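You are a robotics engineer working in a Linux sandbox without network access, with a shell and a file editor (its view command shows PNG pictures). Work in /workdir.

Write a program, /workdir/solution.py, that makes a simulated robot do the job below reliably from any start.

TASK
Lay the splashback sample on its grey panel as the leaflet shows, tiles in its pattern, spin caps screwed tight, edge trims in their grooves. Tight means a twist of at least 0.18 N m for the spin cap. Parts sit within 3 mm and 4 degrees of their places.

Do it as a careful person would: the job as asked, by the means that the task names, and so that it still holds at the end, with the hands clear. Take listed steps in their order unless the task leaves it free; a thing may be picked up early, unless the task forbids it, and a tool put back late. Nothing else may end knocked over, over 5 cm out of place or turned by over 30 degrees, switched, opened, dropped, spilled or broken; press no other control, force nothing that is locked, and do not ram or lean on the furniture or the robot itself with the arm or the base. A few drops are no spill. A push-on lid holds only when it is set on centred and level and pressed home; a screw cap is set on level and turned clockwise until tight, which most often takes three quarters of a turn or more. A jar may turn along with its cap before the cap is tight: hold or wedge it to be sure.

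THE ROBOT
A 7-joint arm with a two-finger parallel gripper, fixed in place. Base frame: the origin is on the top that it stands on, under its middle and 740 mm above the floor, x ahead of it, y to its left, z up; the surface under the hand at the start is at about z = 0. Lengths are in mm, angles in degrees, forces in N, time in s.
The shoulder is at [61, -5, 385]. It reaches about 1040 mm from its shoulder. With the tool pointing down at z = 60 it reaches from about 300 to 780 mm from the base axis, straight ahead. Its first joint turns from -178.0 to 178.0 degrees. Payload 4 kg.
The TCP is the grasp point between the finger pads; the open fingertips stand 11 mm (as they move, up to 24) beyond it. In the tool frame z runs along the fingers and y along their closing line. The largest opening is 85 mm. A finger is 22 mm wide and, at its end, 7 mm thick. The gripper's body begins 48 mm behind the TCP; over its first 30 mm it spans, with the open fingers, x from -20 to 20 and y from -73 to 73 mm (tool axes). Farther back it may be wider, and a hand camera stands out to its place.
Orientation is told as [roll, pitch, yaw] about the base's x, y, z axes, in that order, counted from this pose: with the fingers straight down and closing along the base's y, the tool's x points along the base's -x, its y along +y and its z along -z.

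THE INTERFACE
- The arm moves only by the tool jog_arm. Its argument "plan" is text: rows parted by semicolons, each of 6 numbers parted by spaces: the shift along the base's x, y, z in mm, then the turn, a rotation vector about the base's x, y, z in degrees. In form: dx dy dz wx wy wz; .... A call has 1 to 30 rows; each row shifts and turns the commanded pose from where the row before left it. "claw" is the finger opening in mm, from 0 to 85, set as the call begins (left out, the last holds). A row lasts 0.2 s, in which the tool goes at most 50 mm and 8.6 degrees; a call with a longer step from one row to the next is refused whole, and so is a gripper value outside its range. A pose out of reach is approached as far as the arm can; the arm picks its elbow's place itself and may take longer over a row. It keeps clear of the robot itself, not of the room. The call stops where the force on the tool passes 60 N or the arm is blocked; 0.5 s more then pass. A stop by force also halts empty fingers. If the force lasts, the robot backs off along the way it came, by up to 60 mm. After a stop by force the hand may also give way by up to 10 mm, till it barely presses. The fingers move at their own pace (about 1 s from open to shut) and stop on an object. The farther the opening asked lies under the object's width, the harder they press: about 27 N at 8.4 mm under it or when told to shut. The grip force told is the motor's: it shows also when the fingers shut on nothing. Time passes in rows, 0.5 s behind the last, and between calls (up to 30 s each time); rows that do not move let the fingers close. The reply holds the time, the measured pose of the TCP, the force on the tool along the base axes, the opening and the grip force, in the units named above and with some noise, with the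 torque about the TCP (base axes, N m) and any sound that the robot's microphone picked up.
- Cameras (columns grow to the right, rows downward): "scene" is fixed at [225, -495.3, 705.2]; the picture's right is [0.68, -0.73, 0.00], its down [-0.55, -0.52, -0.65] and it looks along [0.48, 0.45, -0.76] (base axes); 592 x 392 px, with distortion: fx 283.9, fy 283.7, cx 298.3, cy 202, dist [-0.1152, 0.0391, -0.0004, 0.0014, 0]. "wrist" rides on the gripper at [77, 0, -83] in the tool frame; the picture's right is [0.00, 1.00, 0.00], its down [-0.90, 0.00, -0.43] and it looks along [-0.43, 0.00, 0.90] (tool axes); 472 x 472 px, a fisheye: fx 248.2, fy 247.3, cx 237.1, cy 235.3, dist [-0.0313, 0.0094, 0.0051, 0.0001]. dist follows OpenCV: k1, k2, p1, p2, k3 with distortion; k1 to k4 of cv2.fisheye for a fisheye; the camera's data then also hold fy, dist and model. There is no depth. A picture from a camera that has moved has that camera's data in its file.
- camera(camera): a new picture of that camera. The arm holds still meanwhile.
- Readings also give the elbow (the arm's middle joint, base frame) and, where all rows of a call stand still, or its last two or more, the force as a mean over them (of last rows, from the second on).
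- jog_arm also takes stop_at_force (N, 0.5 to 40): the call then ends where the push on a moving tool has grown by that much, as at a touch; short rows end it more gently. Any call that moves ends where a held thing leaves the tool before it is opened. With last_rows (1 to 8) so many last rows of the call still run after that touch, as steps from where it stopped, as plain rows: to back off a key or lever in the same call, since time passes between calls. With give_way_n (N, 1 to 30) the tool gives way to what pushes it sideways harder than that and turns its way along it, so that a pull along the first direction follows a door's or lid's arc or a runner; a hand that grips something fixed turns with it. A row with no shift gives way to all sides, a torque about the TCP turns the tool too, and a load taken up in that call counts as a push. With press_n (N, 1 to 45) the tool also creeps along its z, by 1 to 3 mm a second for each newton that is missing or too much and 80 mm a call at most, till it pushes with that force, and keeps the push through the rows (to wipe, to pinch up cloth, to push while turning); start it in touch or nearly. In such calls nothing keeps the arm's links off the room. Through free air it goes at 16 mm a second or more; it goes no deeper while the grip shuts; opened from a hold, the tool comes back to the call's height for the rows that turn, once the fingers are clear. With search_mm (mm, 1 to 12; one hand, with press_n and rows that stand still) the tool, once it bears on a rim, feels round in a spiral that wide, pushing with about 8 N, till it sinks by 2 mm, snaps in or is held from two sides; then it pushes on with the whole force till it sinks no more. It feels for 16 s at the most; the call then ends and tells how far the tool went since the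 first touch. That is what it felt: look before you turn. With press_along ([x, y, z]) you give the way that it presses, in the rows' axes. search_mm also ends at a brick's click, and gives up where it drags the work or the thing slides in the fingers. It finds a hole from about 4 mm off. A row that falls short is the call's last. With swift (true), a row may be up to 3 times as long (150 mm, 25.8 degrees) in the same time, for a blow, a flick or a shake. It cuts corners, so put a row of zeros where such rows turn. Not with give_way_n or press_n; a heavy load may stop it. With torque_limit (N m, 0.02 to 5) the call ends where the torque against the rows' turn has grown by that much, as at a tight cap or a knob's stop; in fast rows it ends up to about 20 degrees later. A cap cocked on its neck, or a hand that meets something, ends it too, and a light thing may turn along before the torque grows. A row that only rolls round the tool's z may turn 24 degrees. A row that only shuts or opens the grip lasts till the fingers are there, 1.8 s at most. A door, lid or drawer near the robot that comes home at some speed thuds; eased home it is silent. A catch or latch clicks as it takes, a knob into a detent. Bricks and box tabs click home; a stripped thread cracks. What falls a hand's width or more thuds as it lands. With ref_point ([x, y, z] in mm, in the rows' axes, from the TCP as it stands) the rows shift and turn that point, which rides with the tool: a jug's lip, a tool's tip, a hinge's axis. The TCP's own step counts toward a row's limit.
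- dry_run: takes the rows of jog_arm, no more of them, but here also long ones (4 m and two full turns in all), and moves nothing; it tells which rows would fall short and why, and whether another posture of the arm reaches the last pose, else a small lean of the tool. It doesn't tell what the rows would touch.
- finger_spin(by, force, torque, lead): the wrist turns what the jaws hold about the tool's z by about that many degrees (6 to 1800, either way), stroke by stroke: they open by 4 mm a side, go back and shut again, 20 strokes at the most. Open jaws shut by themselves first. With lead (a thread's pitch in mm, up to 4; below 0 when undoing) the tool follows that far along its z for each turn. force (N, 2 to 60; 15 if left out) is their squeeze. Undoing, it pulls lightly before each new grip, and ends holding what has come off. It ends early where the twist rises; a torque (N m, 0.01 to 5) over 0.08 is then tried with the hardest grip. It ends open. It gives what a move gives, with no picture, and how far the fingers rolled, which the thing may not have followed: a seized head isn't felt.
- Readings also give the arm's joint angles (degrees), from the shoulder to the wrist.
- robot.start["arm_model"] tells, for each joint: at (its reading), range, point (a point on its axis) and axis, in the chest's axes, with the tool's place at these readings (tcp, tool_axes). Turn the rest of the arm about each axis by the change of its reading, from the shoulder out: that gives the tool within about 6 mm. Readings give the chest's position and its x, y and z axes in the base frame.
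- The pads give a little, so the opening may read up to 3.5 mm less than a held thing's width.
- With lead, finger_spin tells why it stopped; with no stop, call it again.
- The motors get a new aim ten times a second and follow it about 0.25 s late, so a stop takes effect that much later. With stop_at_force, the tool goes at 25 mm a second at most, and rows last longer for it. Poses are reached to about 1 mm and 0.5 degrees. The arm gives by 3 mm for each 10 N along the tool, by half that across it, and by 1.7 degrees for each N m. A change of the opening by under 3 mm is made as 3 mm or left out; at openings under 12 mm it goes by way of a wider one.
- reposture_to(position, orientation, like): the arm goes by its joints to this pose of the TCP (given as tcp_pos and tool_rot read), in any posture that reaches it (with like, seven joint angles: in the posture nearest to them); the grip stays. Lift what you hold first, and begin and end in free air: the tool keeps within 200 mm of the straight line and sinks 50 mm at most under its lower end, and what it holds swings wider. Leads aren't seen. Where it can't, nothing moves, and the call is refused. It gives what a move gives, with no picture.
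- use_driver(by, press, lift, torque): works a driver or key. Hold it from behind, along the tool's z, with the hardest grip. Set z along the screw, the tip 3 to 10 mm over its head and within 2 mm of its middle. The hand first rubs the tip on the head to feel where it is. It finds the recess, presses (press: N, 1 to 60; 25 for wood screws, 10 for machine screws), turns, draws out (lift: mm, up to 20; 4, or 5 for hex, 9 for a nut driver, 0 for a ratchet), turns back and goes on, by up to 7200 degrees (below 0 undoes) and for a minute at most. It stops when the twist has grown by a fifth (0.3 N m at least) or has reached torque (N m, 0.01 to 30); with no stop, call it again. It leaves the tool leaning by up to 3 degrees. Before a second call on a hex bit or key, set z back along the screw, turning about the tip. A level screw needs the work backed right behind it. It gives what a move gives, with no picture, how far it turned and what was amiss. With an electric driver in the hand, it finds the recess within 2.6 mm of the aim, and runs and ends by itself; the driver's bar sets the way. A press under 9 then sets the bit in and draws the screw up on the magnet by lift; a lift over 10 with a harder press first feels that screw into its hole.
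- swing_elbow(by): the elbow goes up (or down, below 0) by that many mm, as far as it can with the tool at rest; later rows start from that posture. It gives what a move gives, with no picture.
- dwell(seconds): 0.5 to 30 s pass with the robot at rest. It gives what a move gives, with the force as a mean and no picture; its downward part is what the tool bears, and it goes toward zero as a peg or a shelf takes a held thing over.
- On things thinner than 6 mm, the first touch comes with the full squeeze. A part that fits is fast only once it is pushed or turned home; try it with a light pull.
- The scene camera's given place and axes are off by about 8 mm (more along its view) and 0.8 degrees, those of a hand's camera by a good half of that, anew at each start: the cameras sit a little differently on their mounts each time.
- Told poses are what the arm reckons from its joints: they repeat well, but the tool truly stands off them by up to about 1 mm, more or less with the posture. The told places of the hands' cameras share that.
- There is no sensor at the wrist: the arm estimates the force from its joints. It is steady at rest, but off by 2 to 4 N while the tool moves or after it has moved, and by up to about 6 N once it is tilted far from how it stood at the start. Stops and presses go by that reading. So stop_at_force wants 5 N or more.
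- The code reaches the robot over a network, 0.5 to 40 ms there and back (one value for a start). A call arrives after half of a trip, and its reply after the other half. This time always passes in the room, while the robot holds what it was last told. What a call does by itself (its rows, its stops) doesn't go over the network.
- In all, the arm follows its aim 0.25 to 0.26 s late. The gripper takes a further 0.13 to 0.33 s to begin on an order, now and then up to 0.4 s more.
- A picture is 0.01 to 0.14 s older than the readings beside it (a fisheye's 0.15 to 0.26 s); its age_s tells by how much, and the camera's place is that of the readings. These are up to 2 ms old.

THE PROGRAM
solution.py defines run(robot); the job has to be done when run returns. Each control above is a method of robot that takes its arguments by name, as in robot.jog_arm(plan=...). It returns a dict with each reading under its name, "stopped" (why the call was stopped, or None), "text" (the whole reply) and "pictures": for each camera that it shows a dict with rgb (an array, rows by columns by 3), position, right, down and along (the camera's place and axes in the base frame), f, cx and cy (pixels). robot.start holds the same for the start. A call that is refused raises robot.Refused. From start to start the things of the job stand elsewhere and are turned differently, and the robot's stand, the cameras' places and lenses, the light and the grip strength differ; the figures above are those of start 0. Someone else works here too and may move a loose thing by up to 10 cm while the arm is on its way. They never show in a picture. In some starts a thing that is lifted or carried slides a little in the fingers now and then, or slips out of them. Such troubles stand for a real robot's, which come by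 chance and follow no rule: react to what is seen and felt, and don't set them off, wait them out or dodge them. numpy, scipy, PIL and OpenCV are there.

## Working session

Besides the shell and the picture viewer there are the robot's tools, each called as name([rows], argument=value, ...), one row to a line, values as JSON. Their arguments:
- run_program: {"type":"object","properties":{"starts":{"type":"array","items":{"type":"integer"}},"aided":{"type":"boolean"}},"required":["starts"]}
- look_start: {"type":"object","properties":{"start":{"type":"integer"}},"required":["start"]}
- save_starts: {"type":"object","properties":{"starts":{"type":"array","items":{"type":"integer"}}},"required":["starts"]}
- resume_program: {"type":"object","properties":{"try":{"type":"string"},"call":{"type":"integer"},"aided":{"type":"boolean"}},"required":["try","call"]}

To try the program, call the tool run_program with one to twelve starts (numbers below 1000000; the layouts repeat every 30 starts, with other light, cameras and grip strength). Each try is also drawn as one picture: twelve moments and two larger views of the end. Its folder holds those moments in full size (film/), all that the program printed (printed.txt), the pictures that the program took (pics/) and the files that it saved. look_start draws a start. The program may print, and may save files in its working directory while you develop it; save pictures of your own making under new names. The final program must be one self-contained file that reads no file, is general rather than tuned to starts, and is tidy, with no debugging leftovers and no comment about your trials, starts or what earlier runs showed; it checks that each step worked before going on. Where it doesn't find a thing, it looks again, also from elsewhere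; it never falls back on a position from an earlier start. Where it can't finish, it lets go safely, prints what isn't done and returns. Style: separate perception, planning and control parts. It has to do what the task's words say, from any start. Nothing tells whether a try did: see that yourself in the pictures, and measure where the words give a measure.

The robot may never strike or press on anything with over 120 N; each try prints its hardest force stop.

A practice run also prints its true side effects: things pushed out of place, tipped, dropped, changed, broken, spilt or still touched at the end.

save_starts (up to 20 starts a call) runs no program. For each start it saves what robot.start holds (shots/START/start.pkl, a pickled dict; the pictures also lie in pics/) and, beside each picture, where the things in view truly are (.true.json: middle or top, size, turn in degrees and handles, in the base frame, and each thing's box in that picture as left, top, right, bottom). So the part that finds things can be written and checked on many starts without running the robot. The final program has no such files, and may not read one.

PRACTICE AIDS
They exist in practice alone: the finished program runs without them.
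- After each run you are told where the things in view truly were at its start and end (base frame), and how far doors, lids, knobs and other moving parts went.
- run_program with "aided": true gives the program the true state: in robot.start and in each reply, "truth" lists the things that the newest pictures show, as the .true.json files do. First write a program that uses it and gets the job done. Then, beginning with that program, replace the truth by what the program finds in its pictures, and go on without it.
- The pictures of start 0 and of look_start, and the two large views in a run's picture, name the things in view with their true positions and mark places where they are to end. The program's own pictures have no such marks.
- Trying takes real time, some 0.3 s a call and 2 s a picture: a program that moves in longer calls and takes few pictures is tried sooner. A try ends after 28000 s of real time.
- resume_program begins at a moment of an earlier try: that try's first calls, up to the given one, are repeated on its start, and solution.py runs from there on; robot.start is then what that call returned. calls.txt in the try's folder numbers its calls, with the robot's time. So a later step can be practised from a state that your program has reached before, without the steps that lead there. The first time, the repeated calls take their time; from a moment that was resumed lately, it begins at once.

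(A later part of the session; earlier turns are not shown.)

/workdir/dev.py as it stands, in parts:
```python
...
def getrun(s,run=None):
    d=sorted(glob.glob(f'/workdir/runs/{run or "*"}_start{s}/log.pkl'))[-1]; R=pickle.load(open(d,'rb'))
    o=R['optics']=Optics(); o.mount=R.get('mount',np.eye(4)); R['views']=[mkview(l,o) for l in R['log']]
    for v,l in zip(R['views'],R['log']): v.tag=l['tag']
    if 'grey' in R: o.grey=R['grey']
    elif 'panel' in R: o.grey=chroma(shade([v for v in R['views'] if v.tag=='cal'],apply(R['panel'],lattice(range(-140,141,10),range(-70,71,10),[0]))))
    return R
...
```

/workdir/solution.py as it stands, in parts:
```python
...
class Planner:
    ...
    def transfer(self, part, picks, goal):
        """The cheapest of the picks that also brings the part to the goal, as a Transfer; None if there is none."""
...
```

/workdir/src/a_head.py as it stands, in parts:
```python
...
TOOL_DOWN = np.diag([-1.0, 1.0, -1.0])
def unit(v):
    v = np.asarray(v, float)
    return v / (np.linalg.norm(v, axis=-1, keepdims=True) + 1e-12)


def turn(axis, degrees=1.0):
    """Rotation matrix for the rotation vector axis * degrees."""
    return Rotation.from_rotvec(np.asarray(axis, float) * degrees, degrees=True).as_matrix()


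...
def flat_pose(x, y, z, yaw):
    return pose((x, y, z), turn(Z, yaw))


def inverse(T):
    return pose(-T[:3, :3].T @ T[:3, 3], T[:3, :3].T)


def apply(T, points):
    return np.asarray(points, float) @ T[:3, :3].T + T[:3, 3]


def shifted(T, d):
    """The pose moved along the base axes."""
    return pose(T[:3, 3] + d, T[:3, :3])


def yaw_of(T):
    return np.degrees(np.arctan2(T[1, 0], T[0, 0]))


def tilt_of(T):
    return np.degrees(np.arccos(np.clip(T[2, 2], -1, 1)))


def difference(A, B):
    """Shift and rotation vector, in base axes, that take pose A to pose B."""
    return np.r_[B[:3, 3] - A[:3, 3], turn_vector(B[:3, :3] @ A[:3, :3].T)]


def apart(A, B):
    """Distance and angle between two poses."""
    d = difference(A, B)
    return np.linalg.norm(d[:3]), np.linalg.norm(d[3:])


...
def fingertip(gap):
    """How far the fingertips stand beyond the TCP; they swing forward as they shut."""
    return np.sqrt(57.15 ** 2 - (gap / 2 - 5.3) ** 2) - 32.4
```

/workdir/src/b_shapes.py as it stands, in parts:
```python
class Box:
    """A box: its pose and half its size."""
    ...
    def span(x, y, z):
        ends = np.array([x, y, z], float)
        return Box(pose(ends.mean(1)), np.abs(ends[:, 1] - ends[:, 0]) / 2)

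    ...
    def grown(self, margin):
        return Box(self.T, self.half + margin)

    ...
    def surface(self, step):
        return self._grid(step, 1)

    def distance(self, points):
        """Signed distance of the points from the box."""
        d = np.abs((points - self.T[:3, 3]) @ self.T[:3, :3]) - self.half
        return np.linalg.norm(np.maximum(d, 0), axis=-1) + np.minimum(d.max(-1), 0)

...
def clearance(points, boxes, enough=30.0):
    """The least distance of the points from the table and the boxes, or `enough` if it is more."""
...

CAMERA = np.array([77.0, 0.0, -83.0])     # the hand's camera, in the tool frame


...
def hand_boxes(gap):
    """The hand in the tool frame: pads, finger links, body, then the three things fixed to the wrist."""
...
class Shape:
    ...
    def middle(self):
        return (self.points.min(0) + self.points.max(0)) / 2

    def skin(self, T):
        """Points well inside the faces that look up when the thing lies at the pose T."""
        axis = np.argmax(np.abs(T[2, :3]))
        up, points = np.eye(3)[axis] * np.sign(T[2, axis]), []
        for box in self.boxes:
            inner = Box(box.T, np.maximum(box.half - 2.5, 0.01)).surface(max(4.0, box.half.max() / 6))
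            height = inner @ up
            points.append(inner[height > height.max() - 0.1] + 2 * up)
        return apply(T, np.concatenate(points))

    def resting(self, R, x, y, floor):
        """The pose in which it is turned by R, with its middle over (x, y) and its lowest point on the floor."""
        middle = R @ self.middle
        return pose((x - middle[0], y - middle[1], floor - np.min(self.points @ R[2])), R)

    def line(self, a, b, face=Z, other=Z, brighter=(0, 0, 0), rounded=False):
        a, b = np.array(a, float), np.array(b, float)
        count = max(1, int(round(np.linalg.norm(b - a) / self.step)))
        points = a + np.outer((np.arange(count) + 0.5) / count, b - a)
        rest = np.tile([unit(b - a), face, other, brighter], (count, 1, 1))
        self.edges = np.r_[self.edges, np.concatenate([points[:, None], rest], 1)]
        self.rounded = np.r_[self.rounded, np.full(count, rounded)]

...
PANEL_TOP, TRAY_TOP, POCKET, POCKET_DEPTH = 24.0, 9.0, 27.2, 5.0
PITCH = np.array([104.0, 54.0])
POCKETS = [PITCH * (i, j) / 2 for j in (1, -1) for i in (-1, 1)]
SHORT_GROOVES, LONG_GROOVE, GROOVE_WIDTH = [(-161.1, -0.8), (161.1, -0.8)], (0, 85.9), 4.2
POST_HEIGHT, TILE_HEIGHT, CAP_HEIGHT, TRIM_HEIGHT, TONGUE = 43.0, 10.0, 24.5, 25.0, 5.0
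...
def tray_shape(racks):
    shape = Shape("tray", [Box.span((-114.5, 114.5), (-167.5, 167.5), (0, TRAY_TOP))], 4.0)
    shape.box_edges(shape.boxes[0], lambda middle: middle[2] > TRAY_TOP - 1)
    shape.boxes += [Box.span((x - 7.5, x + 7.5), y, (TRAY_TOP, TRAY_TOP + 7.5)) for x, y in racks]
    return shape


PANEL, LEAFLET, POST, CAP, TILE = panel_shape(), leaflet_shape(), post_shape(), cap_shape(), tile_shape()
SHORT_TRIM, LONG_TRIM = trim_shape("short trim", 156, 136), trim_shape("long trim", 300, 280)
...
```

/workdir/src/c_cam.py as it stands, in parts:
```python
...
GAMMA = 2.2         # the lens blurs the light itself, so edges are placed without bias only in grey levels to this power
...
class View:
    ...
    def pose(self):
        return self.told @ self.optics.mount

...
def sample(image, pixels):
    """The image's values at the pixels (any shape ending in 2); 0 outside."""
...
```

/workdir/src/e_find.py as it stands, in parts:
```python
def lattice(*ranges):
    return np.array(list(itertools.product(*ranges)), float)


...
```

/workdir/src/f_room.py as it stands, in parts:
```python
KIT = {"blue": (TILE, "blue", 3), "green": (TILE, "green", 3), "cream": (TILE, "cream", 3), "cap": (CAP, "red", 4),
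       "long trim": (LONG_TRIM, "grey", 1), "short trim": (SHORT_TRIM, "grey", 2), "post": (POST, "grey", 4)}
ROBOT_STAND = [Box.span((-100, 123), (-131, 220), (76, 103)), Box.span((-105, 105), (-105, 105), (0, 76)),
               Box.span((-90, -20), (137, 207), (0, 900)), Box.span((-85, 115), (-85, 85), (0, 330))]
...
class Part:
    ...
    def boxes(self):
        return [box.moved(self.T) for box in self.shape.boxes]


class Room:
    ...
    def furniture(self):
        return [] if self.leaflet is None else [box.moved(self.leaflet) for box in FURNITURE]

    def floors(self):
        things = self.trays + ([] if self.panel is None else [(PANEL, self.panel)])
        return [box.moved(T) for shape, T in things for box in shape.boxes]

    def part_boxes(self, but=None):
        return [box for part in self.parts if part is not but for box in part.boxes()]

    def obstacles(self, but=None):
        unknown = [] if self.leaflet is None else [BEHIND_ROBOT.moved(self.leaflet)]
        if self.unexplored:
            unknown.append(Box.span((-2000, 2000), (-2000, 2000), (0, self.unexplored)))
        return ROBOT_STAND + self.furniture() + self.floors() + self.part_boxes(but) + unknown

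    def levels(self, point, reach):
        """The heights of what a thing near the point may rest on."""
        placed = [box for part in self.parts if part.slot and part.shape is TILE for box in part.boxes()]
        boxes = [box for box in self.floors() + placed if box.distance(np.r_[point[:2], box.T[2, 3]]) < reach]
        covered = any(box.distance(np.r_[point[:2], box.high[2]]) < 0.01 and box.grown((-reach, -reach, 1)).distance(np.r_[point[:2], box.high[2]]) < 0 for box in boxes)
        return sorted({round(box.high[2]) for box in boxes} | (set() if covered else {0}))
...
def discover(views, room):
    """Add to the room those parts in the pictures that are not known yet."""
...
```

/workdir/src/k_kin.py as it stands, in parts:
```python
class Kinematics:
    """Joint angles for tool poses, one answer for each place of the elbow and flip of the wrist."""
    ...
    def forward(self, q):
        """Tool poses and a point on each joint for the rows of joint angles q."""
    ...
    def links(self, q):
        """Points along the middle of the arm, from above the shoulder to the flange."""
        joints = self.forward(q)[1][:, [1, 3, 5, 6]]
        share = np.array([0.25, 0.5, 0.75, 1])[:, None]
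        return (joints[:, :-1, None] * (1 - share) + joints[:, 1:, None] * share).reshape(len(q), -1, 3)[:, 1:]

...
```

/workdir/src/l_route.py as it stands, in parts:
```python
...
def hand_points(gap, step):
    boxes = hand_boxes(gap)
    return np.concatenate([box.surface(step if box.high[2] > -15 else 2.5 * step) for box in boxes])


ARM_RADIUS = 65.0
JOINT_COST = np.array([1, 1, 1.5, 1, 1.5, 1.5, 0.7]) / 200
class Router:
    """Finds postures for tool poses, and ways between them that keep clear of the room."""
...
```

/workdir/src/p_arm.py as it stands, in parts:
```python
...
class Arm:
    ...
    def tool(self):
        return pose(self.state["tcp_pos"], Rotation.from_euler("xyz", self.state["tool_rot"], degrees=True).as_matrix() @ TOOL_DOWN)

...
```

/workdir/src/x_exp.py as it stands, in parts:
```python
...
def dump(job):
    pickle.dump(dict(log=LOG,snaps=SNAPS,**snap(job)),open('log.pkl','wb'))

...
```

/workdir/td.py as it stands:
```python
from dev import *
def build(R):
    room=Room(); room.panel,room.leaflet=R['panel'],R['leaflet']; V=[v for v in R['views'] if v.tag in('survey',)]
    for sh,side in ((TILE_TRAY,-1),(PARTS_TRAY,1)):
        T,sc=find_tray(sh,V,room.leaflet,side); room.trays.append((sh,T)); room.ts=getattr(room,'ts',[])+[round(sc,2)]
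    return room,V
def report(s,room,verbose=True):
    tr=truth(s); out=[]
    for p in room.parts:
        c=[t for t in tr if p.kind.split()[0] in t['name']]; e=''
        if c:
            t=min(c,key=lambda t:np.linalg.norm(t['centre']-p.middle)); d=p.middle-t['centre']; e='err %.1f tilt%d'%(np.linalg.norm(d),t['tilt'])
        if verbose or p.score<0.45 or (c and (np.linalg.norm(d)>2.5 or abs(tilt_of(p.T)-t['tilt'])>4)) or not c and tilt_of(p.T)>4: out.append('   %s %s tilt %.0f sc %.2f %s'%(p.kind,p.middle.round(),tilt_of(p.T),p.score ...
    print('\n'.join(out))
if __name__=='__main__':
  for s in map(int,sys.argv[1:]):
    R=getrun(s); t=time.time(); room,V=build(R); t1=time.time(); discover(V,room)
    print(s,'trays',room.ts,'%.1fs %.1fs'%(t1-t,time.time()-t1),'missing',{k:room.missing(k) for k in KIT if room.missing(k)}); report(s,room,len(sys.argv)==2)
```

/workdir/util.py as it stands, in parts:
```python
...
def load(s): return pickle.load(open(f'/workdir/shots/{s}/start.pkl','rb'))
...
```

View /workdir/v/a.png

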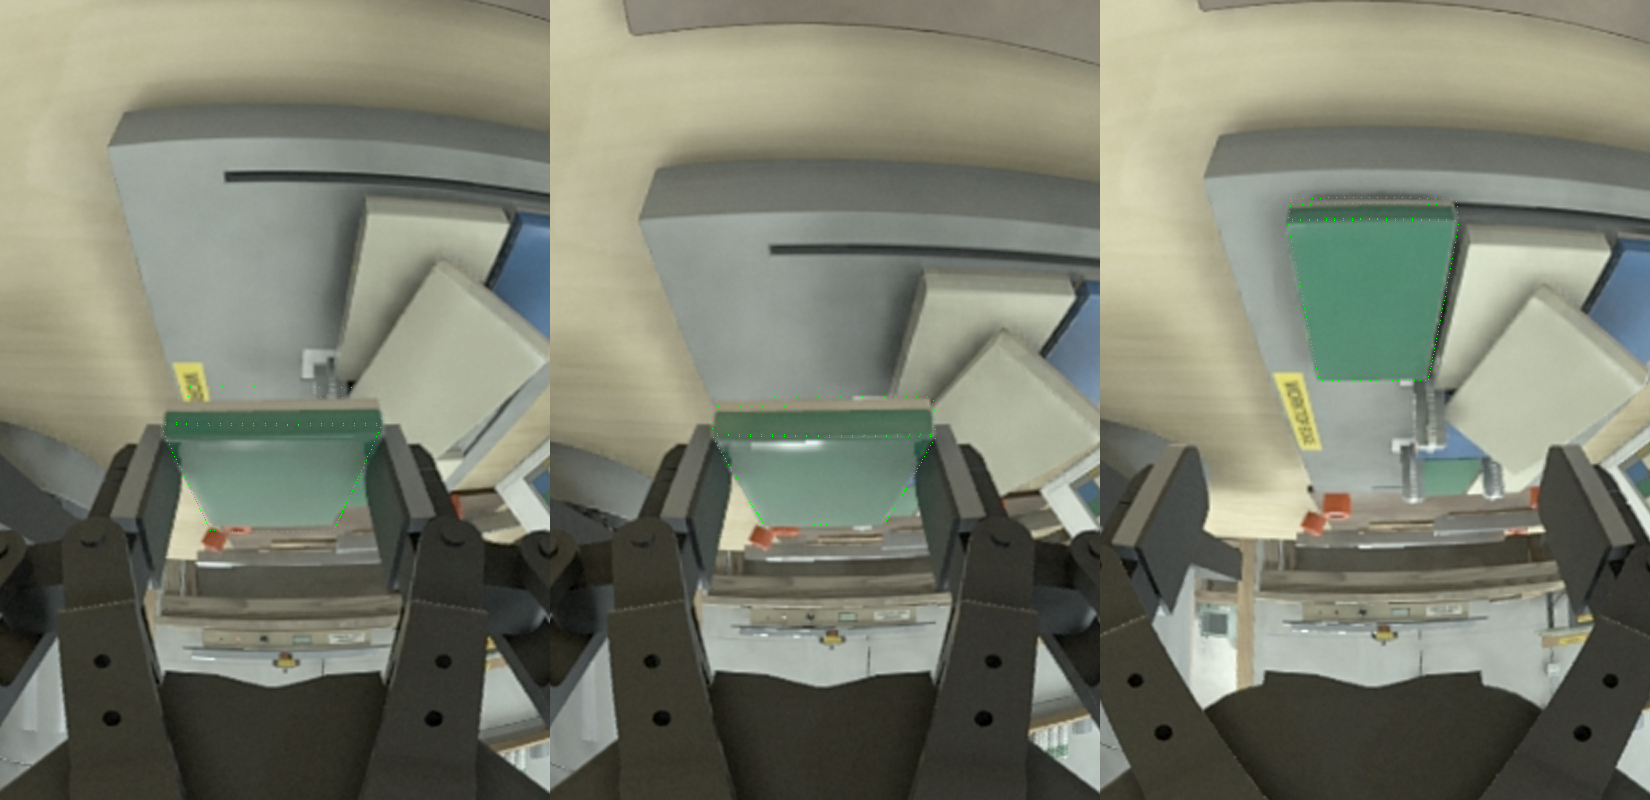

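```bash
cd /workdir
cat > src/m_grasp.py <<'E'


Grasp = collections.namedtuple("Grasp", "H width cost exact")       # H is the tool's pose in the part's frame
Stop = collections.namedtuple("Stop", "tool way posture opening")   # `way` leads from the tool's pose to that of the posture
Transfer = collections.namedtuple("Transfer", "part grasp pick place goal target cost")
SLIGHT, STEEP = (0, -10, 10, -20, 20, -32, 32), (-44, 44, -52, 52, -60, 60)


def grasp_family(frames, width, spots, leans, exact=False):
    """Grasps that close along y of a frame and come from its z side, leaning about the closing line.

    A spot is (shift along x, depth of the pads' lowest corner under the frame, cost). Only the
    exact grasps serve to fit a part into the sample; the others serve to turn it over.
    """
    for F, flip, lean, (shift, depth, cost) in itertools.product(frames, (0, 180), leans, spots):
        R = turn(Z, flip) @ turn(Y, lean) @ TOOL_DOWN
        reach = (depth - 11 * abs(R[2, 0])) / -R[2, 2]
        yield Grasp(F @ pose(X * shift + R[:, 2] * (reach - fingertip(width)), R), width, cost + abs(shift) / 20, exact)


def blindness(shape, H):
    """A cost for holding a part so that the camera sees it at a grazing angle, or sees neither of its ends."""
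    eye, axis = apply(H, CAMERA), H[:3, :3] @ CAMERA_AXIS
    elevation = np.degrees(np.arcsin(unit(eye - shape.middle)[2]))
    end = np.array([np.sign(H[0, 0]) * shape.points[:, 0].max(), 0, shape.points[:, 2].max()])
    return max(0, 45 - elevation) / 8 + 2.0 * (unit(end - eye) @ axis < np.cos(np.radians(49)))


@functools.lru_cache(None)
def grasps_of(shape):
    on_side, over = pose(R=turn(Y, 90)), pose(R=turn(X, 180))
    if shape is POST:
        straight, diagonal = ([flat_pose(0, 0, 31, yaw + a) for a in (0, 90)] for yaw in (0, 45))
        lying = [flat_pose(0, 0, 27, yaw) @ on_side for yaw in range(0, 360, 90)]
        families = [grasp_family(diagonal, 12.5, [(0, 12, 0)], SLIGHT + (-45, 45), True),
                    grasp_family(straight, 14, [(0, 12, 0.8)], SLIGHT + (-45, 45), True),
                    grasp_family(lying, 14, [(0, 7, 0), (-4, 5.5, 1), (4, 7, 1)], STEEP + (-32, 32))]
    elif shape is CAP:
        standing = [flat_pose(0, 0, 15, yaw) for yaw in range(0, 180, 15)]
        around = [pose(shape.middle, turn(Z, yaw) @ turn(Y, a)) for yaw in range(0, 180, 30) for a in range(0, 360, 15) if yaw == 0 or a % 90 == 45]
        families = [grasp_family(standing, 27.3, [(0, 8, 0), (0, 4, 0.5)], SLIGHT, True),
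                    grasp_family(around, 27.3, [(0, 4, 0), (0, 1, 1)], [0])]
    elif shape is TILE:
        spots = [(shift, depth, cost) for shift in (0, -14, 14, -28, 28) for depth, cost in ((7.5, 0), (5.5, 0.3))]
        families = [grasp_family([pose(Z * TILE_HEIGHT)], 50, spots, SLIGHT, True),
                    grasp_family([pose(Z * TILE_HEIGHT), over], 50, [(shift, 8, 0.5) for shift in (0, -20, 20, -36, 36)], STEEP + (-32, 32))]
    else:
        shifts = (0, -15, 15, -30, 30, -45, 45)
        sides = [pose((0, 0, TRIM_HEIGHT / 2), turn(X, a)) for a in (90, -90)]
        families = [grasp_family([pose(Z * TRIM_HEIGHT)], 12, [(shift, 8, 0) for shift in shifts], SLIGHT, True),
                    grasp_family([pose(Z * TRIM_HEIGHT), pose(Z * TONGUE) @ over], 12, [(shift, 13, 0.5) for shift in shifts], (-20, 20, -32, 32, -44, 44)),
                    grasp_family(sides, TRIM_HEIGHT, [(shift, 4.5, 0) for shift in shifts], (-20, 20, -32, 32, -44, 44))]
    grasps = []
    for grasp in itertools.chain(*families):
        points = apply(inverse(grasp.H), shape.points)
        if all(box.distance(points).min() > 5 for box in hand_boxes(grasp.width)[-5:]):
            grasps.append(grasp._replace(cost=grasp.cost + grasp.exact * blindness(shape, grasp.H)))
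    return grasps


def lookalikes(shape, T):
    """The poses in which a part looks just as it does at T."""
    step = 90 if shape is POST else 15 if shape is CAP else 180
    return [T @ flat_pose(0, 0, 0, yaw) for yaw in range(0, 360, step)]


def lean_of(tools):
    return np.degrees(np.arccos(np.clip(-tools[..., 2, 2], -1, 1)))


class Goal:
    """Where a part may be set down: poses with their costs, and the height from which it comes down.

    The fingertips stay above `floor`, so the part may have to be let go a little above its target.
    A goal with no slot is just a place to put the part down, to be taken again with another grasp.
    """

    def __init__(self, targets, rise, floor=0.0, slot=None):
        self.targets, self.costs = np.reshape([T for T, _ in targets], (-1, 4, 4)), np.array([cost for _, cost in targets])
        self.rise, self.floor, self.slot = rise, floor, slot

    def tools(self, targets, grasp):
        tools = targets @ grasp.H
        tips = Box.CORNERS * (11, grasp.width / 2 + 7.3, 0) + Z * fingertip(grasp.width)
        tools[..., 2, 3] = np.maximum(tools[..., 2, 3], self.floor - np.min(tools[..., 2, :3] @ tips.T, -1))
        return tools


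class Slot:
    """A place in the sample, for a part of some kind; `local` is its pose on the panel.

    `entry` is the height above it at which the part first meets the sample. `cell` is a tile's column and row.
    """

    def __init__(self, name, kind, local, entry, cell=(0, 0)):
        self.name, self.kind, self.local, self.entry, self.cell = name, kind, local, entry, cell
        self.shape = KIT[kind][0]

    def goal(self, panel):
        """Where the arm cannot stand upright, a near tile is let go with its outer edge raised."""
        hinge, row = pose(Y * 25), self.cell[1]
        targets = [(T, tip / 3) for tip in ((0, 4, 8, 12, 16) if row < 0 else (0,))
                   for T in lookalikes(self.shape, panel @ self.local @ hinge @ pose(R=turn(X, -tip)) @ inverse(hinge))]
        return Goal(targets, self.entry + 25, panel[2, 3] + TILE_HEIGHT + 0.5 if row else 0.0, self)

    def offset(self, T, panel):
        """How far a part at the pose T is off this place: shift and rotation vector in the place's axes."""
        local = inverse(panel @ self.local) @ T
        return min((difference(np.eye(4), like) for like in lookalikes(self.shape, local)), key=lambda d: np.linalg.norm(d[3:]))


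def slots_for(pattern):
    """All places, in the leaflet's order."""
    columns, rows = {0: "centre", -1: "left", 1: "right"}, {0: "middle", 1: "far", -1: "near"}
    corners = {f"{rows[np.sign(y)]} {columns[np.sign(x)]}": (x, y) for x, y in POCKETS}
    standing = POST_HEIGHT - POCKET_DEPTH
    return [Slot(f"{name} post", "post", pose((*at, -POCKET_DEPTH)), POCKET_DEPTH) for name, at in corners.items()] \
        + [Slot(f"{rows[j]} {columns[i]} tile", pattern[i, j], pose((*PITCH * (i, j), 0)), standing, (i, j)) for j in rows for i in columns] \
        + [Slot(f"{name} cap", "cap", pose((*at, TILE_HEIGHT)), standing - TILE_HEIGHT) for name, at in corners.items()] \
        + [Slot("long trim", "long trim", pose((*LONG_GROOVE, -TONGUE)), TILE_HEIGHT)] \
        + [Slot(f"{columns[np.sign(x)]} trim", "short trim", flat_pose(x, y, -TONGUE, 90), TILE_HEIGHT) for x, y in SHORT_GROOVES]
E
cat > src/n_plan.py <<'E'


PICK_RISE, EASY, REGRASP = 50.0, 9.0, 4.0       # the last two are costs: of a plain transfer, and of putting a part down on the way
ON_END = (turn(Y, 90), turn(Y, -90))


class Planner:
    """Chooses how to take a part so that it can also be set down where it has to go."""

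    def __init__(self, router):
        self.router, self.kinematics, self.room = router, router.kinematics, router.room

    def plausible(self, tools):
        """A quick test of tool poses: the wrist is within reach and well above the table, and the jaws are not on edge."""
        wrist = tools[:, :3, 3] - self.kinematics.hand * tools[:, :3, 2]
        reach = np.linalg.norm(wrist - self.kinematics.shoulder, axis=1)
        return (wrist[:, 2] > 150) & (tools[:, 2, 2] < -0.1) & (np.abs(tools[:, 2, 1]) < 0.55) \
            & (reach > 225) & (reach < self.kinematics.upper + self.kinematics.fore)

    def reach(self, tools, ways, near):
        """For each tool pose the cost of getting there from the end of its way, and the posture at that end."""
        cost, postures, usable = np.full(len(tools), np.inf), np.zeros((len(tools), 7)), self.plausible(tools)
        if usable.any():
            ends = tools.copy()
            ends[:, :3, 3] += ways
            (low, low_strain), (high, high_strain) = (self.kinematics.postures(T[usable]) for T in (tools, ends))
            travel = np.abs(high - np.broadcast_to(near, postures.shape)[usable, None]) @ JOINT_COST
            total = np.maximum(low_strain, high_strain) + travel + (np.abs(high - low).max(2) / 25) ** 3
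            pick = np.arange(len(total)), total.argmin(1)
            cost[usable], postures[usable] = total[pick], high[pick]
        return cost, postures

    @staticmethod
    def ways(tools, rise, tall):
        """The hand comes down in the plane of its pads; to a part that stands on end it comes along its fingers."""
        ways = Z - tools[:, :3, 1] * tools[:, 2, 1, None]
        return np.where(np.reshape(tall, (-1, 1)), -tools[:, :3, 2] * 70, ways * rise / np.maximum(ways[:, 2:], 0.5))

    def stop(self, part, width, tool, way, posture, extras, least):
        """The stop with the widest opening, by one of the extras, that leaves the hand room, and its cost; None if there is no room."""
        obstacles, arm_room = self.room.obstacles(part), clearance(self.kinematics.links(posture[None])[0], self.room.furniture(), 100)
        for extra in extras if arm_room > ARM_RADIUS + 15 else ():
            opening = min(85, round(width + extra))
            points = apply(tool, np.r_[hand_points(opening, 5.0), hand_points(round(width), 8.0)])
            tips = points[:, 2] < tool[2, 3] + 5
            room = min(clearance(points[tips] if tips.any() else points, obstacles, 5),
                       *(clearance(points[~tips] + way * share, obstacles, 9) - 4 for share in (0, 0.5, 1)))
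            if room >= least:
                return Stop(tool, way, posture, opening), (5 - room) / 5 + (extras[0] - extra) / 12
        return None, np.inf

    def picks(self, part, T, near, grasps=None):
        """The ways to take the part from the pose T, as (cost, grasp, stop)."""
        grasps = grasps or grasps_of(part.shape)
        tools = T @ np.array([grasp.H for grasp in grasps])
        ways = self.ways(tools, PICK_RISE, part.shape.stands_tall(T))
        costs, postures = self.reach(tools, ways, near)
        found = []
        for n in np.flatnonzero(np.isfinite(costs)):
            stop, tightness = self.stop(part, grasps[n].width, tools[n], ways[n], postures[n], (22, 12, 7), 1.0)
            found += [(costs[n] + lean_of(tools[n]) / 20 + tightness + grasps[n].cost, grasps[n], stop)] if stop else []
        return found

    def transfers(self, part, picks, goal, count=1):
        """The cheapest few transfers to different targets of the goal that begin with one of the picks."""
        picks = [pick for pick in picks if pick[1].exact or not goal.slot]
        if not picks or not len(goal.targets):
            return []
        tools = np.concatenate([goal.tools(goal.targets, grasp) for _, grasp, _ in picks])
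        which, where = np.divmod(np.arange(len(tools)), len(goal.targets))
        drop = tools[:, 2, 3] - np.concatenate([goal.targets @ grasp.H for _, grasp, _ in picks])[:, 2, 3]
        costs = np.array([cost for cost, _, _ in picks])[which] + goal.costs[where] + drop / 3 + lean_of(tools) / (10 if goal.slot else 20)
        likely = [n for n in np.argsort(costs + 1e3 * ~self.plausible(tools))[:1500]]
        tools, which, where = tools[likely], which[likely], where[likely]
        ways = self.ways(tools, goal.rise, np.array([part.shape.stands_tall(T) for T in goal.targets])[where])
        extra, postures = self.reach(tools, ways, np.array([stop.posture for _, _, stop in picks])[which])
        costs, best = costs[likely] + extra, {}
        for n in np.argsort(costs)[:min(200, np.isfinite(costs).sum())]:
            if sum(other.cost <= costs[n] for other in best.values()) >= count:
                break
            if where[n] not in best or costs[n] < best[where[n]].cost:
                _, grasp, pick = picks[which[n]]
                place, tightness = self.stop(part, grasp.width, tools[n], ways[n], postures[n], (10, 6) if goal.slot else (16, 8), 0.2)
                if place and (where[n] not in best or costs[n] + tightness < best[where[n]].cost):
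                    best[where[n]] = Transfer(part, grasp, pick, place, goal, goal.targets[where[n]], costs[n] + tightness)
        return sorted(best.values(), key=lambda transfer: transfer.cost)[:count]

    def parking(self, part, turns):
        """A goal of free level places at a handy distance, with the part turned in one of the given ways."""
        heights, shape, targets = self.room.heights(part), part.shape, []
        spots = apply(self.room.leaflet, lattice(range(-450, 451, 25), range(-375, -24, 25), [0]))
        costs = np.abs(np.hypot(*spots[:, :2].T) - 490) / 80 + np.linalg.norm(spots - part.middle, axis=1) / 500
        for R, yaw in itertools.product(turns, range(0, 360, 30)):
            R = turn(Z, yaw + yaw_of(self.room.leaflet)) @ R
            bounds = Box(pose(R=R), np.ptp(shape.points, axis=0) / 2)
            chosen = []
            for margin in (40, 20):
                under = heights(spots[:, None] + bounds.grown(margin * (np.abs(R[2]) < 0.5)).surface(9.0))
                level = (np.ptp(under, axis=1) < 0.5) & (under[:, 0] <= TRAY_TOP)
                for n in np.flatnonzero(level)[np.argsort(costs[level])]:
                    if len(chosen) < 4 and all(np.linalg.norm(spots[n] - spots[m]) > 70 for m in chosen):
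                        chosen.append(n)
                        targets.append((shape.resting(R, *spots[n, :2], under[n, 0]), costs[n] + (40 - margin) / 20))
        return Goal(targets, PICK_RISE)

    def direct(self, part, T, goal, near):
        exact = [grasp for grasp in grasps_of(part.shape) if grasp.exact]
        return next(iter(self.transfers(part, self.picks(part, T, near, exact), goal)), None)

    def next_transfer(self, part, goal, near):
        """The transfer that brings the part to the goal or, if that is awkward, to where it can be taken better; None if there is none."""
        best = self.direct(part, part.T, goal, near)
        if best and best.cost < EASY:
            return best
        picks, is_trim = self.picks(part, part.T, near), part.shape in (SHORT_TRIM, LONG_TRIM)
        for turns in ([np.eye(3)], ON_END) if is_trim else ([np.eye(3)],):
            for step in self.transfers(part, picks, self.parking(part, turns), 8 if turns is ON_END else 2):
                then = self.direct(part, step.target, goal, step.place.posture)
                cost = REGRASP * (1 + is_trim) + 0.3 * step.cost + then.cost if then else np.inf
                if cost < (best.cost if best else np.inf):
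                    best = step._replace(cost=cost)
        if not best and part.T[2, 2] < -0.5:        # upside down: a quarter turn comes first
            best = next((step._replace(cost=step.cost + 50) for step in self.transfers(part, picks, self.parking(part, ON_END))), None)
        return best

    def strokes(self, cap, near):
        """How to turn a cap that will sit at the pose `cap`: the stop at which each stroke begins, and the stroke's angle."""
        options = list(itertools.product(grasp_family([pose(Z * CAP_HEIGHT)], 27.3, [(0, 13, 0)], (0, -8, 8, -16, 16, -24, 24, -32, 32, -40, 40)),
                                         range(0, 180, 15), (120, 90, 60)))
        tools = np.array([[cap @ flat_pose(0, 0, 0, yaw - sweep * share) @ grasp.H for share in (0, 0, 0.33, 0.67, 1)] for grasp, yaw, sweep in options])
        tools[:, 0, 2, 3] += PICK_RISE
        q, strain = (a.reshape(tools.shape[:2] + a.shape[1:]) for a in self.kinematics.postures(tools))
        jumps = np.abs(np.diff(q, axis=1)) / (25, 25, 25, 25, 35, 25, 65)
        total = strain.max(1) + np.sum(jumps.max(3) ** 3, 1) + np.abs(q[:, 0] - near) @ JOINT_COST
        costs = total.min(1) + lean_of(tools[:, 1]) / 5 + np.array([(120 - sweep) / 40 for _, _, sweep in options])
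        for n in np.argsort(costs)[:np.isfinite(costs).sum()]:
            posture, on_post = q[n, 0, total[n].argmin()], [part for part in self.room.parts if np.hypot(*(part.T - cap)[:2, 3]) < 6]
            stops = [self.stop(on_post, 27.3, tool, Z * PICK_RISE, posture, (10,), 2.0)[0] for tool in tools[n, 1:]]
            if all(stops):
                return stops[0], options[n][2]
        return None, 0

    def push(self, part, point, direction, run_up, near):
        """The stop from which the shut fingertips, moved by run_up along the level direction, just reach the point; None if there is none."""
        heading, options = np.degrees(np.arctan2(direction[1], direction[0])), []
        for yaw, ahead, aside in itertools.product((0, 90, 180, 270), (0, -15, -30, 15), (0, -15, 15, -30, 30, -45, 45)):
            R = turn(Z, heading) @ turn(Y, -ahead) @ turn(X, aside) @ turn(Z, yaw) @ TOOL_DOWN
            points = hand_points(0, 2.0) @ R.T
            points = points[points[:, 2] < points[:, 2].min() + TILE_HEIGHT - 2.5]
            front = points[points @ direction > np.max(points @ direction) - 0.3].mean(0)
            options.append(pose(point - direction * run_up - np.r_[front[:2], points[:, 2].min()], R))
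        tools = np.array(options)
        costs, postures = self.reach(tools, Z * PICK_RISE, near)
        costs += lean_of(tools) / 8
        for n in np.argsort(costs)[:np.isfinite(costs).sum()]:
            stop, _ = self.stop(None, 0, tools[n], Z * PICK_RISE, postures[n], (0,), 1.0)
            if stop and self.kinematics.postures(shifted(stop.tool, direction * run_up))[1].min() < np.inf:
                return stop
        return None
E
python3 - <<'E'
p='/workdir/src/b_shapes.py'; s=open(p).read()
s=s.replace("""CAMERA = np.array([77.0, 0.0, -83.0])     # the hand's camera, in the tool frame
""","""CAMERA, CAMERA_AXIS = np.array([77.0, 0.0, -83.0]), np.array([-0.43, 0.0, 0.90])     # the hand's camera, in the tool frame
""")
s=s.replace('''    def skin(self, T):''','''    def stands_tall(self, T):
        return np.ptp(self.points @ T[2, :3]) > 90

    def skin(self, T):''')
s=s.replace("""    shape.boxes += [Box.span((x - 7.5, x + 7.5), y, (TRAY_TOP, TRAY_TOP + 7.5)) for x, y in racks]""","""    for x, y in racks:      # two rails, and between them the level at which a trim's tongue hangs
        shape.boxes += [Box.span((x - 7.5, x + 7.5), y, (TRAY_TOP, TRAY_TOP + 6)), Box.span((x - 2, x + 2), y, (TRAY_TOP, TRAY_TOP + 1))]""")
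open(p,'w').write(s)
p='/workdir/src/f_room.py'; s=open(p).read()
s=s.replace('''    def part_boxes(self, but=None):
        return [box for part in self.parts if part is not but for box in part.boxes()]
''','''    def part_boxes(self, but=None):
        """The boxes of all parts but one, or but those of a list."""
        return [box for part in self.parts if part not in (but if isinstance(but, list) else [but]) for box in part.boxes()]

    def loose(self, kind=None):
        return [part for part in self.parts if not part.slot and kind in (None, part.kind)]

    def heights(self, but):
        """A function that gives, for points, the height of the highest thing at that place."""
        image = np.zeros((1000, 1000), np.float32)
        for box in sorted(ROBOT_STAND + self.furniture() + self.floors() + self.part_boxes(but), key=lambda box: box.high[2]):
            cv2.fillConvexPoly(image, cv2.convexHull(np.round(box.corners()[:, :2] / 2 + 500).astype(np.int32)), float(box.high[2]))
        return lambda points: sample(image, np.round(points[..., :2] / 2 + 500))
''')
open(p,'w').write(s)
E
cat > tp.py <<'E'
from td import *
PAT={(-1, -1): 'green', (-1, 0): 'cream', (-1, 1): 'blue', (0, -1): 'cream', (0, 0): 'blue', (0, 1): 'green', (1, -1): 'blue', (1, 0): 'green', (1, 1): 'cream'}
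def simulate(s,room,verbose=True):
    st=load(s%30); pl=Planner(Router(Kinematics(st),room)); q=np.array(st['joint angles'])
    for slot in slots_for(PAT):
        for k in range(4):
            t=time.time(); rs=[pl.next_transfer(p,slot.goal(room.panel),q) for p in room.loose(slot.kind)[:1]]; r=rs[0] if rs else None
            if not r: print(s,slot.name,'NONE',[(p.middle.round(),round(tilt_of(p.T))) for p in room.loose(slot.kind)[:1]],'%.1fs'%(time.time()-t)); break
            a,b=r.pick,r.place
            if verbose or not r.goal.slot or r.cost>12: print(s,slot.name,'' if r.goal.slot else 'PARK %s'%r.target[:3,3].round(),'c %.1f w'%r.cost,r.grasp.width,'tilt %.0f>%.0f lean %.0f %.0f'%(tilt_of(r.part.T),tilt_of(r.target),lean_of(a.tool),lean_of(b.tool)),a.opening,b.opening,'%.1fs'%(time.time()-t))
            q=b.posture; r.part.T=r.target
            if r.goal.slot: break
        if room.loose(slot.kind):
            p=room.loose(slot.kind)[0]; p.T,p.slot=room.panel@slot.local,slot
            if slot.kind=='cap':
                t=time.time(); stop,sw=pl.strokes(p.T,q)
                if verbose or not stop or lean_of(stop.tool)>1: print('   strokes',stop and (round(lean_of(stop.tool)),stop.posture.round()),sw,'%.1fs'%(time.time()-t))
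if __name__=='__main__':
  for s in map(int,sys.argv[1:]):
    R=getrun(s); room,V=build(R); discover(V,room); room.unexplored=0; simulate(s,room,len(sys.argv)==2)
E
python3 tp.py 20
```

```text
20 far left post NONE [(array([164., -74.,  13.]), 98)] 0.3s
20 far right post  c 1.8 w 12.5 tilt 0>0 lean 0 0 34 22 0.2s
20 near left post  c 0.8 w 12.5 tilt 0>0 lean 0 0 34 22 0.2s
20 near right post  c 2.8 w 12.5 tilt 0>0 lean 10 10 34 22 0.2s
20 middle centre tile  c 2.4 w 50 tilt 0>0 lean 0 0 72 60 0.6s
20 middle left tile  c 2.6 w 50 tilt 0>0 lean 0 0 72 60 0.4s
20 middle right tile  c 4.6 w 50 tilt 0>0 lean 0 0 72 60 0.4s
20 far centre tile  c 6.6 w 50 tilt 0>0 lean 0 0 72 60 0.3s
20 far left tile  c 4.4 w 50 tilt 0>0 lean 0 0 72 60 0.4s
20 far right tile  c 5.9 w 50 tilt 0>0 lean 0 0 72 60 0.3s
20 near centre tile  c 7.5 w 50 tilt 0>0 lean 0 0 72 60 0.8s
20 near left tile  c 8.9 w 50 tilt 0>0 lean 10 10 72 60 0.4s
20 near right tile  c 8.7 w 50 tilt 0>0 lean 20 20 72 60 0.8s
20 far left cap  c 1.6 w 27.3 tilt 0>0 lean 0 0 49 37 1.4s
   strokes (0, array([ 36.,  37.,   0., 121.,  -0.,  22., -21.])) 120 0.7s
20 far right cap  c 3.1 w 27.3 tilt 0>0 lean 10 10 49 37 0.8s
   strokes (0, array([ 20.,  34.,  -0., 130.,   0.,  15.,  -6.])) 120 0.7s
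20 near left cap  c 3.1 w 27.3 tilt 0>0 lean 10 10 49 37 1.8s
   strokes (0, array([ 41.,  35.,   0., 129.,   0.,  16., -11.])) 120 0.7s
20 near right cap  c 7.6 w 27.3 tilt 2>0 lean 34 32 49 37 0.5s
   strokes (0, array([ 59.,  41.,  49., 140., -72.,  31., -39.])) 120 0.7s
20 long trim NONE [(array([ 398., -311.,    6.]), 90)] 1.8s
20 left trim  c 2.8 w 12 tilt 0>0 lean 0 0 34 22 0.4s
20 right trim PARK [ 411. -113.   87.] c 26.6 w 25.0 tilt 90>90 lean 32 58 47 41 1.1s
20 right trim  c 15.7 w 12 tilt 90>0 lean 80 10 34 22 2.1s
```

```bash
cd /workdir && cat > t1.py <<'E'
from tp import *
s=20
R=getrun(s); room,V=build(R); discover(V,room); room.unexplored=0
st=load(s%30); pl=Planner(Router(Kinematics(st),room)); q=np.array(st['joint angles']); print(pl.kinematics.hand,pl.kinematics.upper,pl.kinematics.fore,pl.kinematics.limits.tolist())
slots=slots_for(PAT)
pickle.dump([(p.kind,p.T) for p in room.parts],open('/tmp/p20.pkl','wb'))
p=[p for p in room.parts if p.kind=='post' and tilt_of(p.T)>50][0]; print(p.T)
for slot in slots[:17]:
    x=room.loose(slot.kind)[0]; x.T,x.slot=room.panel@slot.local,slot
p=room.loose('long trim')[0]
picks=pl.picks(p,p.T,q); print(len(picks),[(round(c,1),g.width,round(lean_of(st.tool))) for c,g,st in picks])
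G=pl.parking(p,ON_END); print(len(G.targets),np.unique(G.targets[:,:3,3].round(-1),axis=0)[:5])
for step in pl.transfers(p,picks,G,8):
    ex=[g for g in grasps_of(p.shape) if g.exact]; pk=pl.picks(p,step.target,q,ex)
    print(step.cost,step.target[:3,3],lean_of(step.place.tool),len(ex),len(pk),[round(t.cost,1) for t in pl.transfers(p,pk,slots[17].goal(room.panel))])
E
python3 t1.py
```

```text
309.50003161908603 420.7714217103641 314.3331139855575 [[-175.0, 175.0], [-126.0, 126.0], [-175.0, 175.0], [2.0, 145.0], [-175.0, 175.0], [-117.0, 117.0], [-175.0, 175.0]]
[[  0.27  -0.13  -0.95 184.52]
 [ -0.96  -0.03  -0.27 -67.98]
 [  0.01   0.99  -0.13  15.9 ]
 [  0.     0.     0.     1.  ]]
70 [(np.float64(3.7), 25.0, 20), (np.float64(4.5), 25.0, 20), (np.float64(4.4), 25.0, 20), (np.float64(4.5), 25.0, 20), (np.float64(5.2), 25.0, 20), (np.float64(5.1), 25.0, 20), (np.float64(6.0), 25.0, 20), (np.float64(5.3), 25.0, 20), (np.float64(5.9), 25.0, 20), (np.float64(6.2), 25.0, 20), (np.float64(6.5), 25.0, 20), (np.float64(7.2), 25.0, 20), (np.float64(6.4), 25.0, 20), (np.float64(8.2), 25.0, 20), (np.float64(4.4), 25.0, 32), (np.float64(5.2), 25.0, 32), (np.float64(5.1), 25.0, 32), (np.float64(5.2), 25.0, 32), (np.float64(5.8), 25.0, 32), (np.float64(5.9), 25.0, 32), (np.float64(6.5), 25.0, 32), (np.float64(6.1), 25.0, 32), (np.float64(6.8), 25.0, 32), (np.float64(6.8), 25.0, 32), (np.float64(7.6), 25.0, 32), (np.float64(7.6), 25.0, 32), (np.float64(7.5), 25.0, 32), (np.float64(8.4), 25.0, 32), (np.float64(6.1), 25.0, 44), (np.float64(6.8), 25.0, 44), (np.float64(7.5), 25.0, 44), (np.float64(7.6), 25.0, 44), (np.float64(8.3), 25.0, 44), (np.float64(8.4), 25.0, 44), (np.float64(8.2), 25.0, 44), (np.float64(9.1), 25.0, 44), (np.float64(5.6), 25.0, 20), (np.float64(6.4), 25.0, 20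), (np.float64(6.4), 25.0, 20), (np.float64(7.1), 25.0, 20), (np.float64(7.1), 25.0, 20), (np.float64(7.1), 25.0, 20), (np.float64(7.9), 25.0, 20), (np.float64(4.9), 25.0, 20), (np.float64(5.6), 25.0, 20), (np.float64(5.6), 25.0, 20), (np.float64(5.7), 25.0, 20), (np.float64(6.3), 25.0, 20), (np.float64(6.4), 25.0, 20), (np.float64(7.1), 25.0, 20), (np.float64(5.9), 25.0, 32), (np.float64(6.6), 25.0, 32), (np.float64(6.6), 25.0, 32), (np.float64(7.4), 25.0, 32), (np.float64(7.4), 25.0, 32), (np.float64(7.3), 25.0, 32), (np.float64(8.1), 25.0, 32), (np.float64(5.8), 25.0, 32), (np.float64(6.6), 25.0, 32), (np.float64(6.5), 25.0, 32), (np.float64(6.7), 25.0, 32), (np.float64(7.2), 25.0, 32), (np.float64(7.5), 25.0, 32), (np.float64(7.9), 25.0, 32), (np.float64(6.9), 25.0, 44), (np.float64(7.7), 25.0, 44), (np.float64(7.6), 25.0, 44), (np.float64(7.7), 25.0, 44), (np.float64(8.3), 25.0, 44), (np.float64(9.0), 25.0, 44)]
96 [[110. 520. 150.]
 [110. 530. 150.]
 [110. 540. 150.]
 [110. 550. 150.]
 [120. 500. 150.]]
9.354041897111466 [ 460.85 -112.69  159.  ] 58.00000000000001 98 0 []
10.112324292648559 [ 485.85 -112.48  159.  ] 58.00000000000001 98 0 []
10.541757498531044 [ 385.85 -113.33  159.  ] 58.00000000000001 98 0 []
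10.698925632872632 [168.56 447.33 150.  ] 58.00000000000001 98 0 []
11.06737123932234 [118.13 496.9  150.  ] 58.00000000000001 98 0 []
11.236556186321657 [287.07 475.02 159.  ] 58.00000000000001 98 0 []
11.25168622817231 [137.29 448.74 150.  ] 70.00000000000001 98 0 []
11.308770715012074 [ 410.85 -113.12  159.  ] 70.00000000000001 98 0 []
```

```bash
cd /workdir && python3 - <<'E'
p='/workdir/src/n_plan.py'; s=open(p).read()
s=s.replace("""            cost[usable], postures[usable] = total[pick], high[pick]
""","""            links = self.kinematics.links(np.r_[low[pick], high[pick]])
            room = np.min([box.distance(links).min(1) for box in self.room.furniture()], 0).reshape(2, -1).min(0)
            cost[usable], postures[usable] = np.where(room > ARM_RADIUS + 20, total[pick], np.inf), high[pick]
""")
s=s.replace("""        obstacles, arm_room = self.room.obstacles(part), clearance(self.kinematics.links(posture[None])[0], self.room.furniture(), 100)
        for extra in extras if arm_room > ARM_RADIUS + 15 else ():
""","""        obstacles = self.room.obstacles(part)
        for extra in extras:
""")
s=s.replace("""            for step in self.transfers(part, picks, self.parking(part, turns), 8 if turns is ON_END else 2):
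""","""            places = self.parking(part, turns)
            if turns is ON_END:
                places.costs += self.retaking(part, places.targets, near)
            for step in self.transfers(part, picks, places, 6 if turns is ON_END else 2):
""")
s=s.replace("""    def direct(self""","""    def retaking(self, part, targets, near):
        \"\"\"For each pose of a trim that stands on end, a rough cost of taking it by its middle for the groove.\"\"\"
        holds = np.array([grasp.H for grasp in grasp_family([pose(Z * TRIM_HEIGHT)], 12, [(0, 8, 0)], (-20, 20))])
        tools = (targets[:, None] @ holds).reshape(-1, 4, 4)
        return self.reach(tools, self.ways(tools, 0, True), near)[0].reshape(-1, len(holds)).min(1, initial=50)

    def direct(self""")
open(p,'w').write(s)
E
sed -i 's/^picks=pl.picks(p,p.T,q); print.*/picks=pl.picks(p,p.T,q)/; s/^G=pl.parking(p,ON_END);.*/G=pl.parking(p,ON_END); c=pl.retaking(p,G.targets,q); G.costs+=c; print(c.round())/' t1.py; python3 t1.py
```

```text
309.50003161908603 420.7714217103641 314.3331139855575 [[-175.0, 175.0], [-126.0, 126.0], [-175.0, 175.0], [2.0, 145.0], [-175.0, 175.0], [-117.0, 117.0], [-175.0, 175.0]]
[[  0.27  -0.13  -0.95 184.52]
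 [ -0.96  -0.03  -0.27 -67.98]
 [  0.01   0.99  -0.13  15.9 ]
 [  0.     0.     0.     1.  ]]
[50. 50.  3. 50.  2.  2.  2. 50.  2.  2.  2. 50. 50. 50.  2. 50. 50. 50. 50. 50. 50. 50. 50. 50. 50. 50. 50. 50. 50. 50. 50. 50. 50. 50. 50. 50. 50. 50. 50. 50. 50. 50.
 50.  6. 50. 50. 50. 50. 50. 50. 50. 50. 50. 50. 50. 50. 50. 50. 50. 50. 50. 50. 50. 50. 50. 50. 50.  6. 50. 50. 50. 50. 50. 50.  3. 50.  2.  2.  2. 50.  2.  2.  2. 50.
 50. 50.  2. 50. 50. 50. 50. 50. 50. 50. 50. 50.]
16.94623398101676 [293.34 473.4  159.  ] 58.00000000000001 98 41 [np.float64(11.4)]
16.975537428252842 [162.75 395.61 150.  ] 46.0 98 40 [np.float64(10.2)]
17.34272337714321 [137.11 470.39 150.  ] 46.0 98 41 [np.float64(10.5)]
18.102369656733664 [111.47 545.18 150.  ] 46.0 98 42 [np.float64(10.6)]
18.863865849152745 [137.11 470.39 150.  ] 46.0 98 41 [np.float64(10.5)]
18.922027811790464 [106.93 540.56 150.  ] 46.0 98 42 [np.float64(10.0)]
19.249612488022848 [128.58 540.75 150.  ] 70.00000000000001 98 42 [np.float64(14.6)]
19.51765087064465 [133.21 390.78 150.  ] 46.0 98 41 [np.float64(9.8)]
```

```bash
cd /workdir && cat > t2.py <<'E'
from dev import *
st=load(20); k=Kinematics(st)
for az in range(0,181,30):
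  for flip in (0,180):
    R=turn(Z,az)@turn(Y,-70)@turn(Z,flip)@TOOL_DOWN; T=pose((480,0,150),R); q,s=k.postures(T); i=s[0].argmin()
    print(az,flip,R[:,2],s[0,i].round(1),q[0,i].round(),np.array(apart(k.forward(q[0,i][None])[0][0],T)))
E
python3 t2.py
```

```text
0 0 [ 0.94  0.   -0.34] inf [  -0.   92.   -0.  156. -180.  138.    0.] [0.14 0.01]
0 180 [ 0.94  0.   -0.34] inf [  -0.   92.   -0.  156. -180.  138. -180.] [0.09 0.01]
30 0 [ 0.81  0.47 -0.34] 1.4 [ -41.   72.   -0.  143. -117.   84.   33.] [0.15 0.01]
30 180 [ 0.81  0.47 -0.34] 1.5 [ -53.   74.  -13.  142. -119.   71. -140.] [0.09 0.01]
60 0 [ 0.47  0.81 -0.34] 0.0 [-43.  64.  -0. 117. -78.  70.   1.] [0.17 0.01]
60 180 [ 0.47  0.81 -0.34] 0.5 [-43.  64.  -0. 117. 102. -70.   1.] [0.17 0.01]
90 0 [ 0.    0.94 -0.34] 0.0 [-35.  68.  -0.  90. -51.  84. -19.] [0.16 0.01]
90 180 [ 0.    0.94 -0.34] 0.5 [-35.  68.  -0.  90. 129. -84. -19.] [0.14 0.01]
120 0 [-0.47  0.81 -0.34] 0.5 [-31.  77. -15.  62. -24. 101. -32.] [0.18 0.01]
120 180 [-0.47  0.81 -0.34] 0.7 [-31.  77. -15.  62. -24. 101. 148.] [0.14 0.01]
150 0 [-0.81  0.47 -0.34] inf [-12.  85.   0.  36. -21. 126. -19.] [0.18 0.01]
150 180 [-0.81  0.47 -0.34] inf [-12.  85.   0.  36. -21. 126. 161.] [0.13 0.01]
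180 0 [-0.94  0.   -0.34] inf [ -0.  91.   0.  22.   0. 137.   0.] [0.19 0.01]
180 180 [-0.94  0.   -0.34] inf [  -0.   91.    0.   22.    0.  137. -180.] [0.12 0.01]
```

```bash
cd /workdir && cat >> t1.py <<'E'
print(room.leaflet[:3,3],yaw_of(room.leaflet))
holds = np.array([grasp.H for grasp in grasp_family([pose(Z * TRIM_HEIGHT)], 12, [(0, 8, 0)], (-20, 20))])
for T in G.targets[3:48:4]:
    tools=T@holds; k=pl.kinematics; ok=pl.plausible(tools); qq,ss=k.postures(tools); print(T[:3,3],tools[0,:3,2],ok,ss.min(1),pl.reach(tools,pl.ways(tools,0,True),q)[0])
E
python3 t1.py | tail -13
```

```text
[496.   162.62  -0.  ] -89.51087954811898
[168.98 397.34 150.  ] [-0.01  0.94 -0.34] [False False False False] [ inf 1.67 1.67  inf] [inf inf inf inf]
[ 143.51 -279.58  150.  ] [-0.48  0.81 -0.34] [ True False False  True] [4.92  inf  inf 2.54] [inf inf inf inf]
[282.35 492.06 159.  ] [-0.82  0.46 -0.34] [ True False False  True] [0.07 2.4  2.4  0.  ] [inf inf inf inf]
[ 310.85 -113.97  159.  ] [-0.94 -0.01 -0.34] [ True False False  True] [2.19  inf  inf 1.22] [inf inf inf inf]
[107.04 528.06 150.  ] [-0.81 -0.48 -0.34] [False False False False] [inf inf inf inf] [inf inf inf inf]
[287.07 475.02 159.  ] [-0.46 -0.82 -0.34] [False False False False] [inf inf inf inf] [inf inf inf inf]
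[169.2  372.34 150.  ] [ 0.01 -0.94 -0.34] [ True False False  True] [inf inf inf inf] [inf inf inf inf]
[ 156.19 -301.12  150.  ] [ 0.48 -0.81 -0.34] [False False False False] [inf inf inf inf] [inf inf inf inf]
[304.11 479.74 159.  ] [ 0.82 -0.46 -0.34] [ True False False  True] [2.02  inf  inf 2.02] [inf inf inf inf]
[ 335.85 -113.76  159.  ] [ 0.94  0.01 -0.34] [False False False False] [inf 0.4 0.4 inf] [inf inf inf inf]
[128.58 540.75 150.  ] [ 0.81  0.48 -0.34] [ True False False  True] [3.8  5.31 4.8  3.8 ] [7.    inf  inf 6.37]
[299.39 496.78 159.  ] [ 0.46  0.82 -0.34] [ True False False  True] [4.74 5.17 5.17 4.94] [inf inf inf inf]
```

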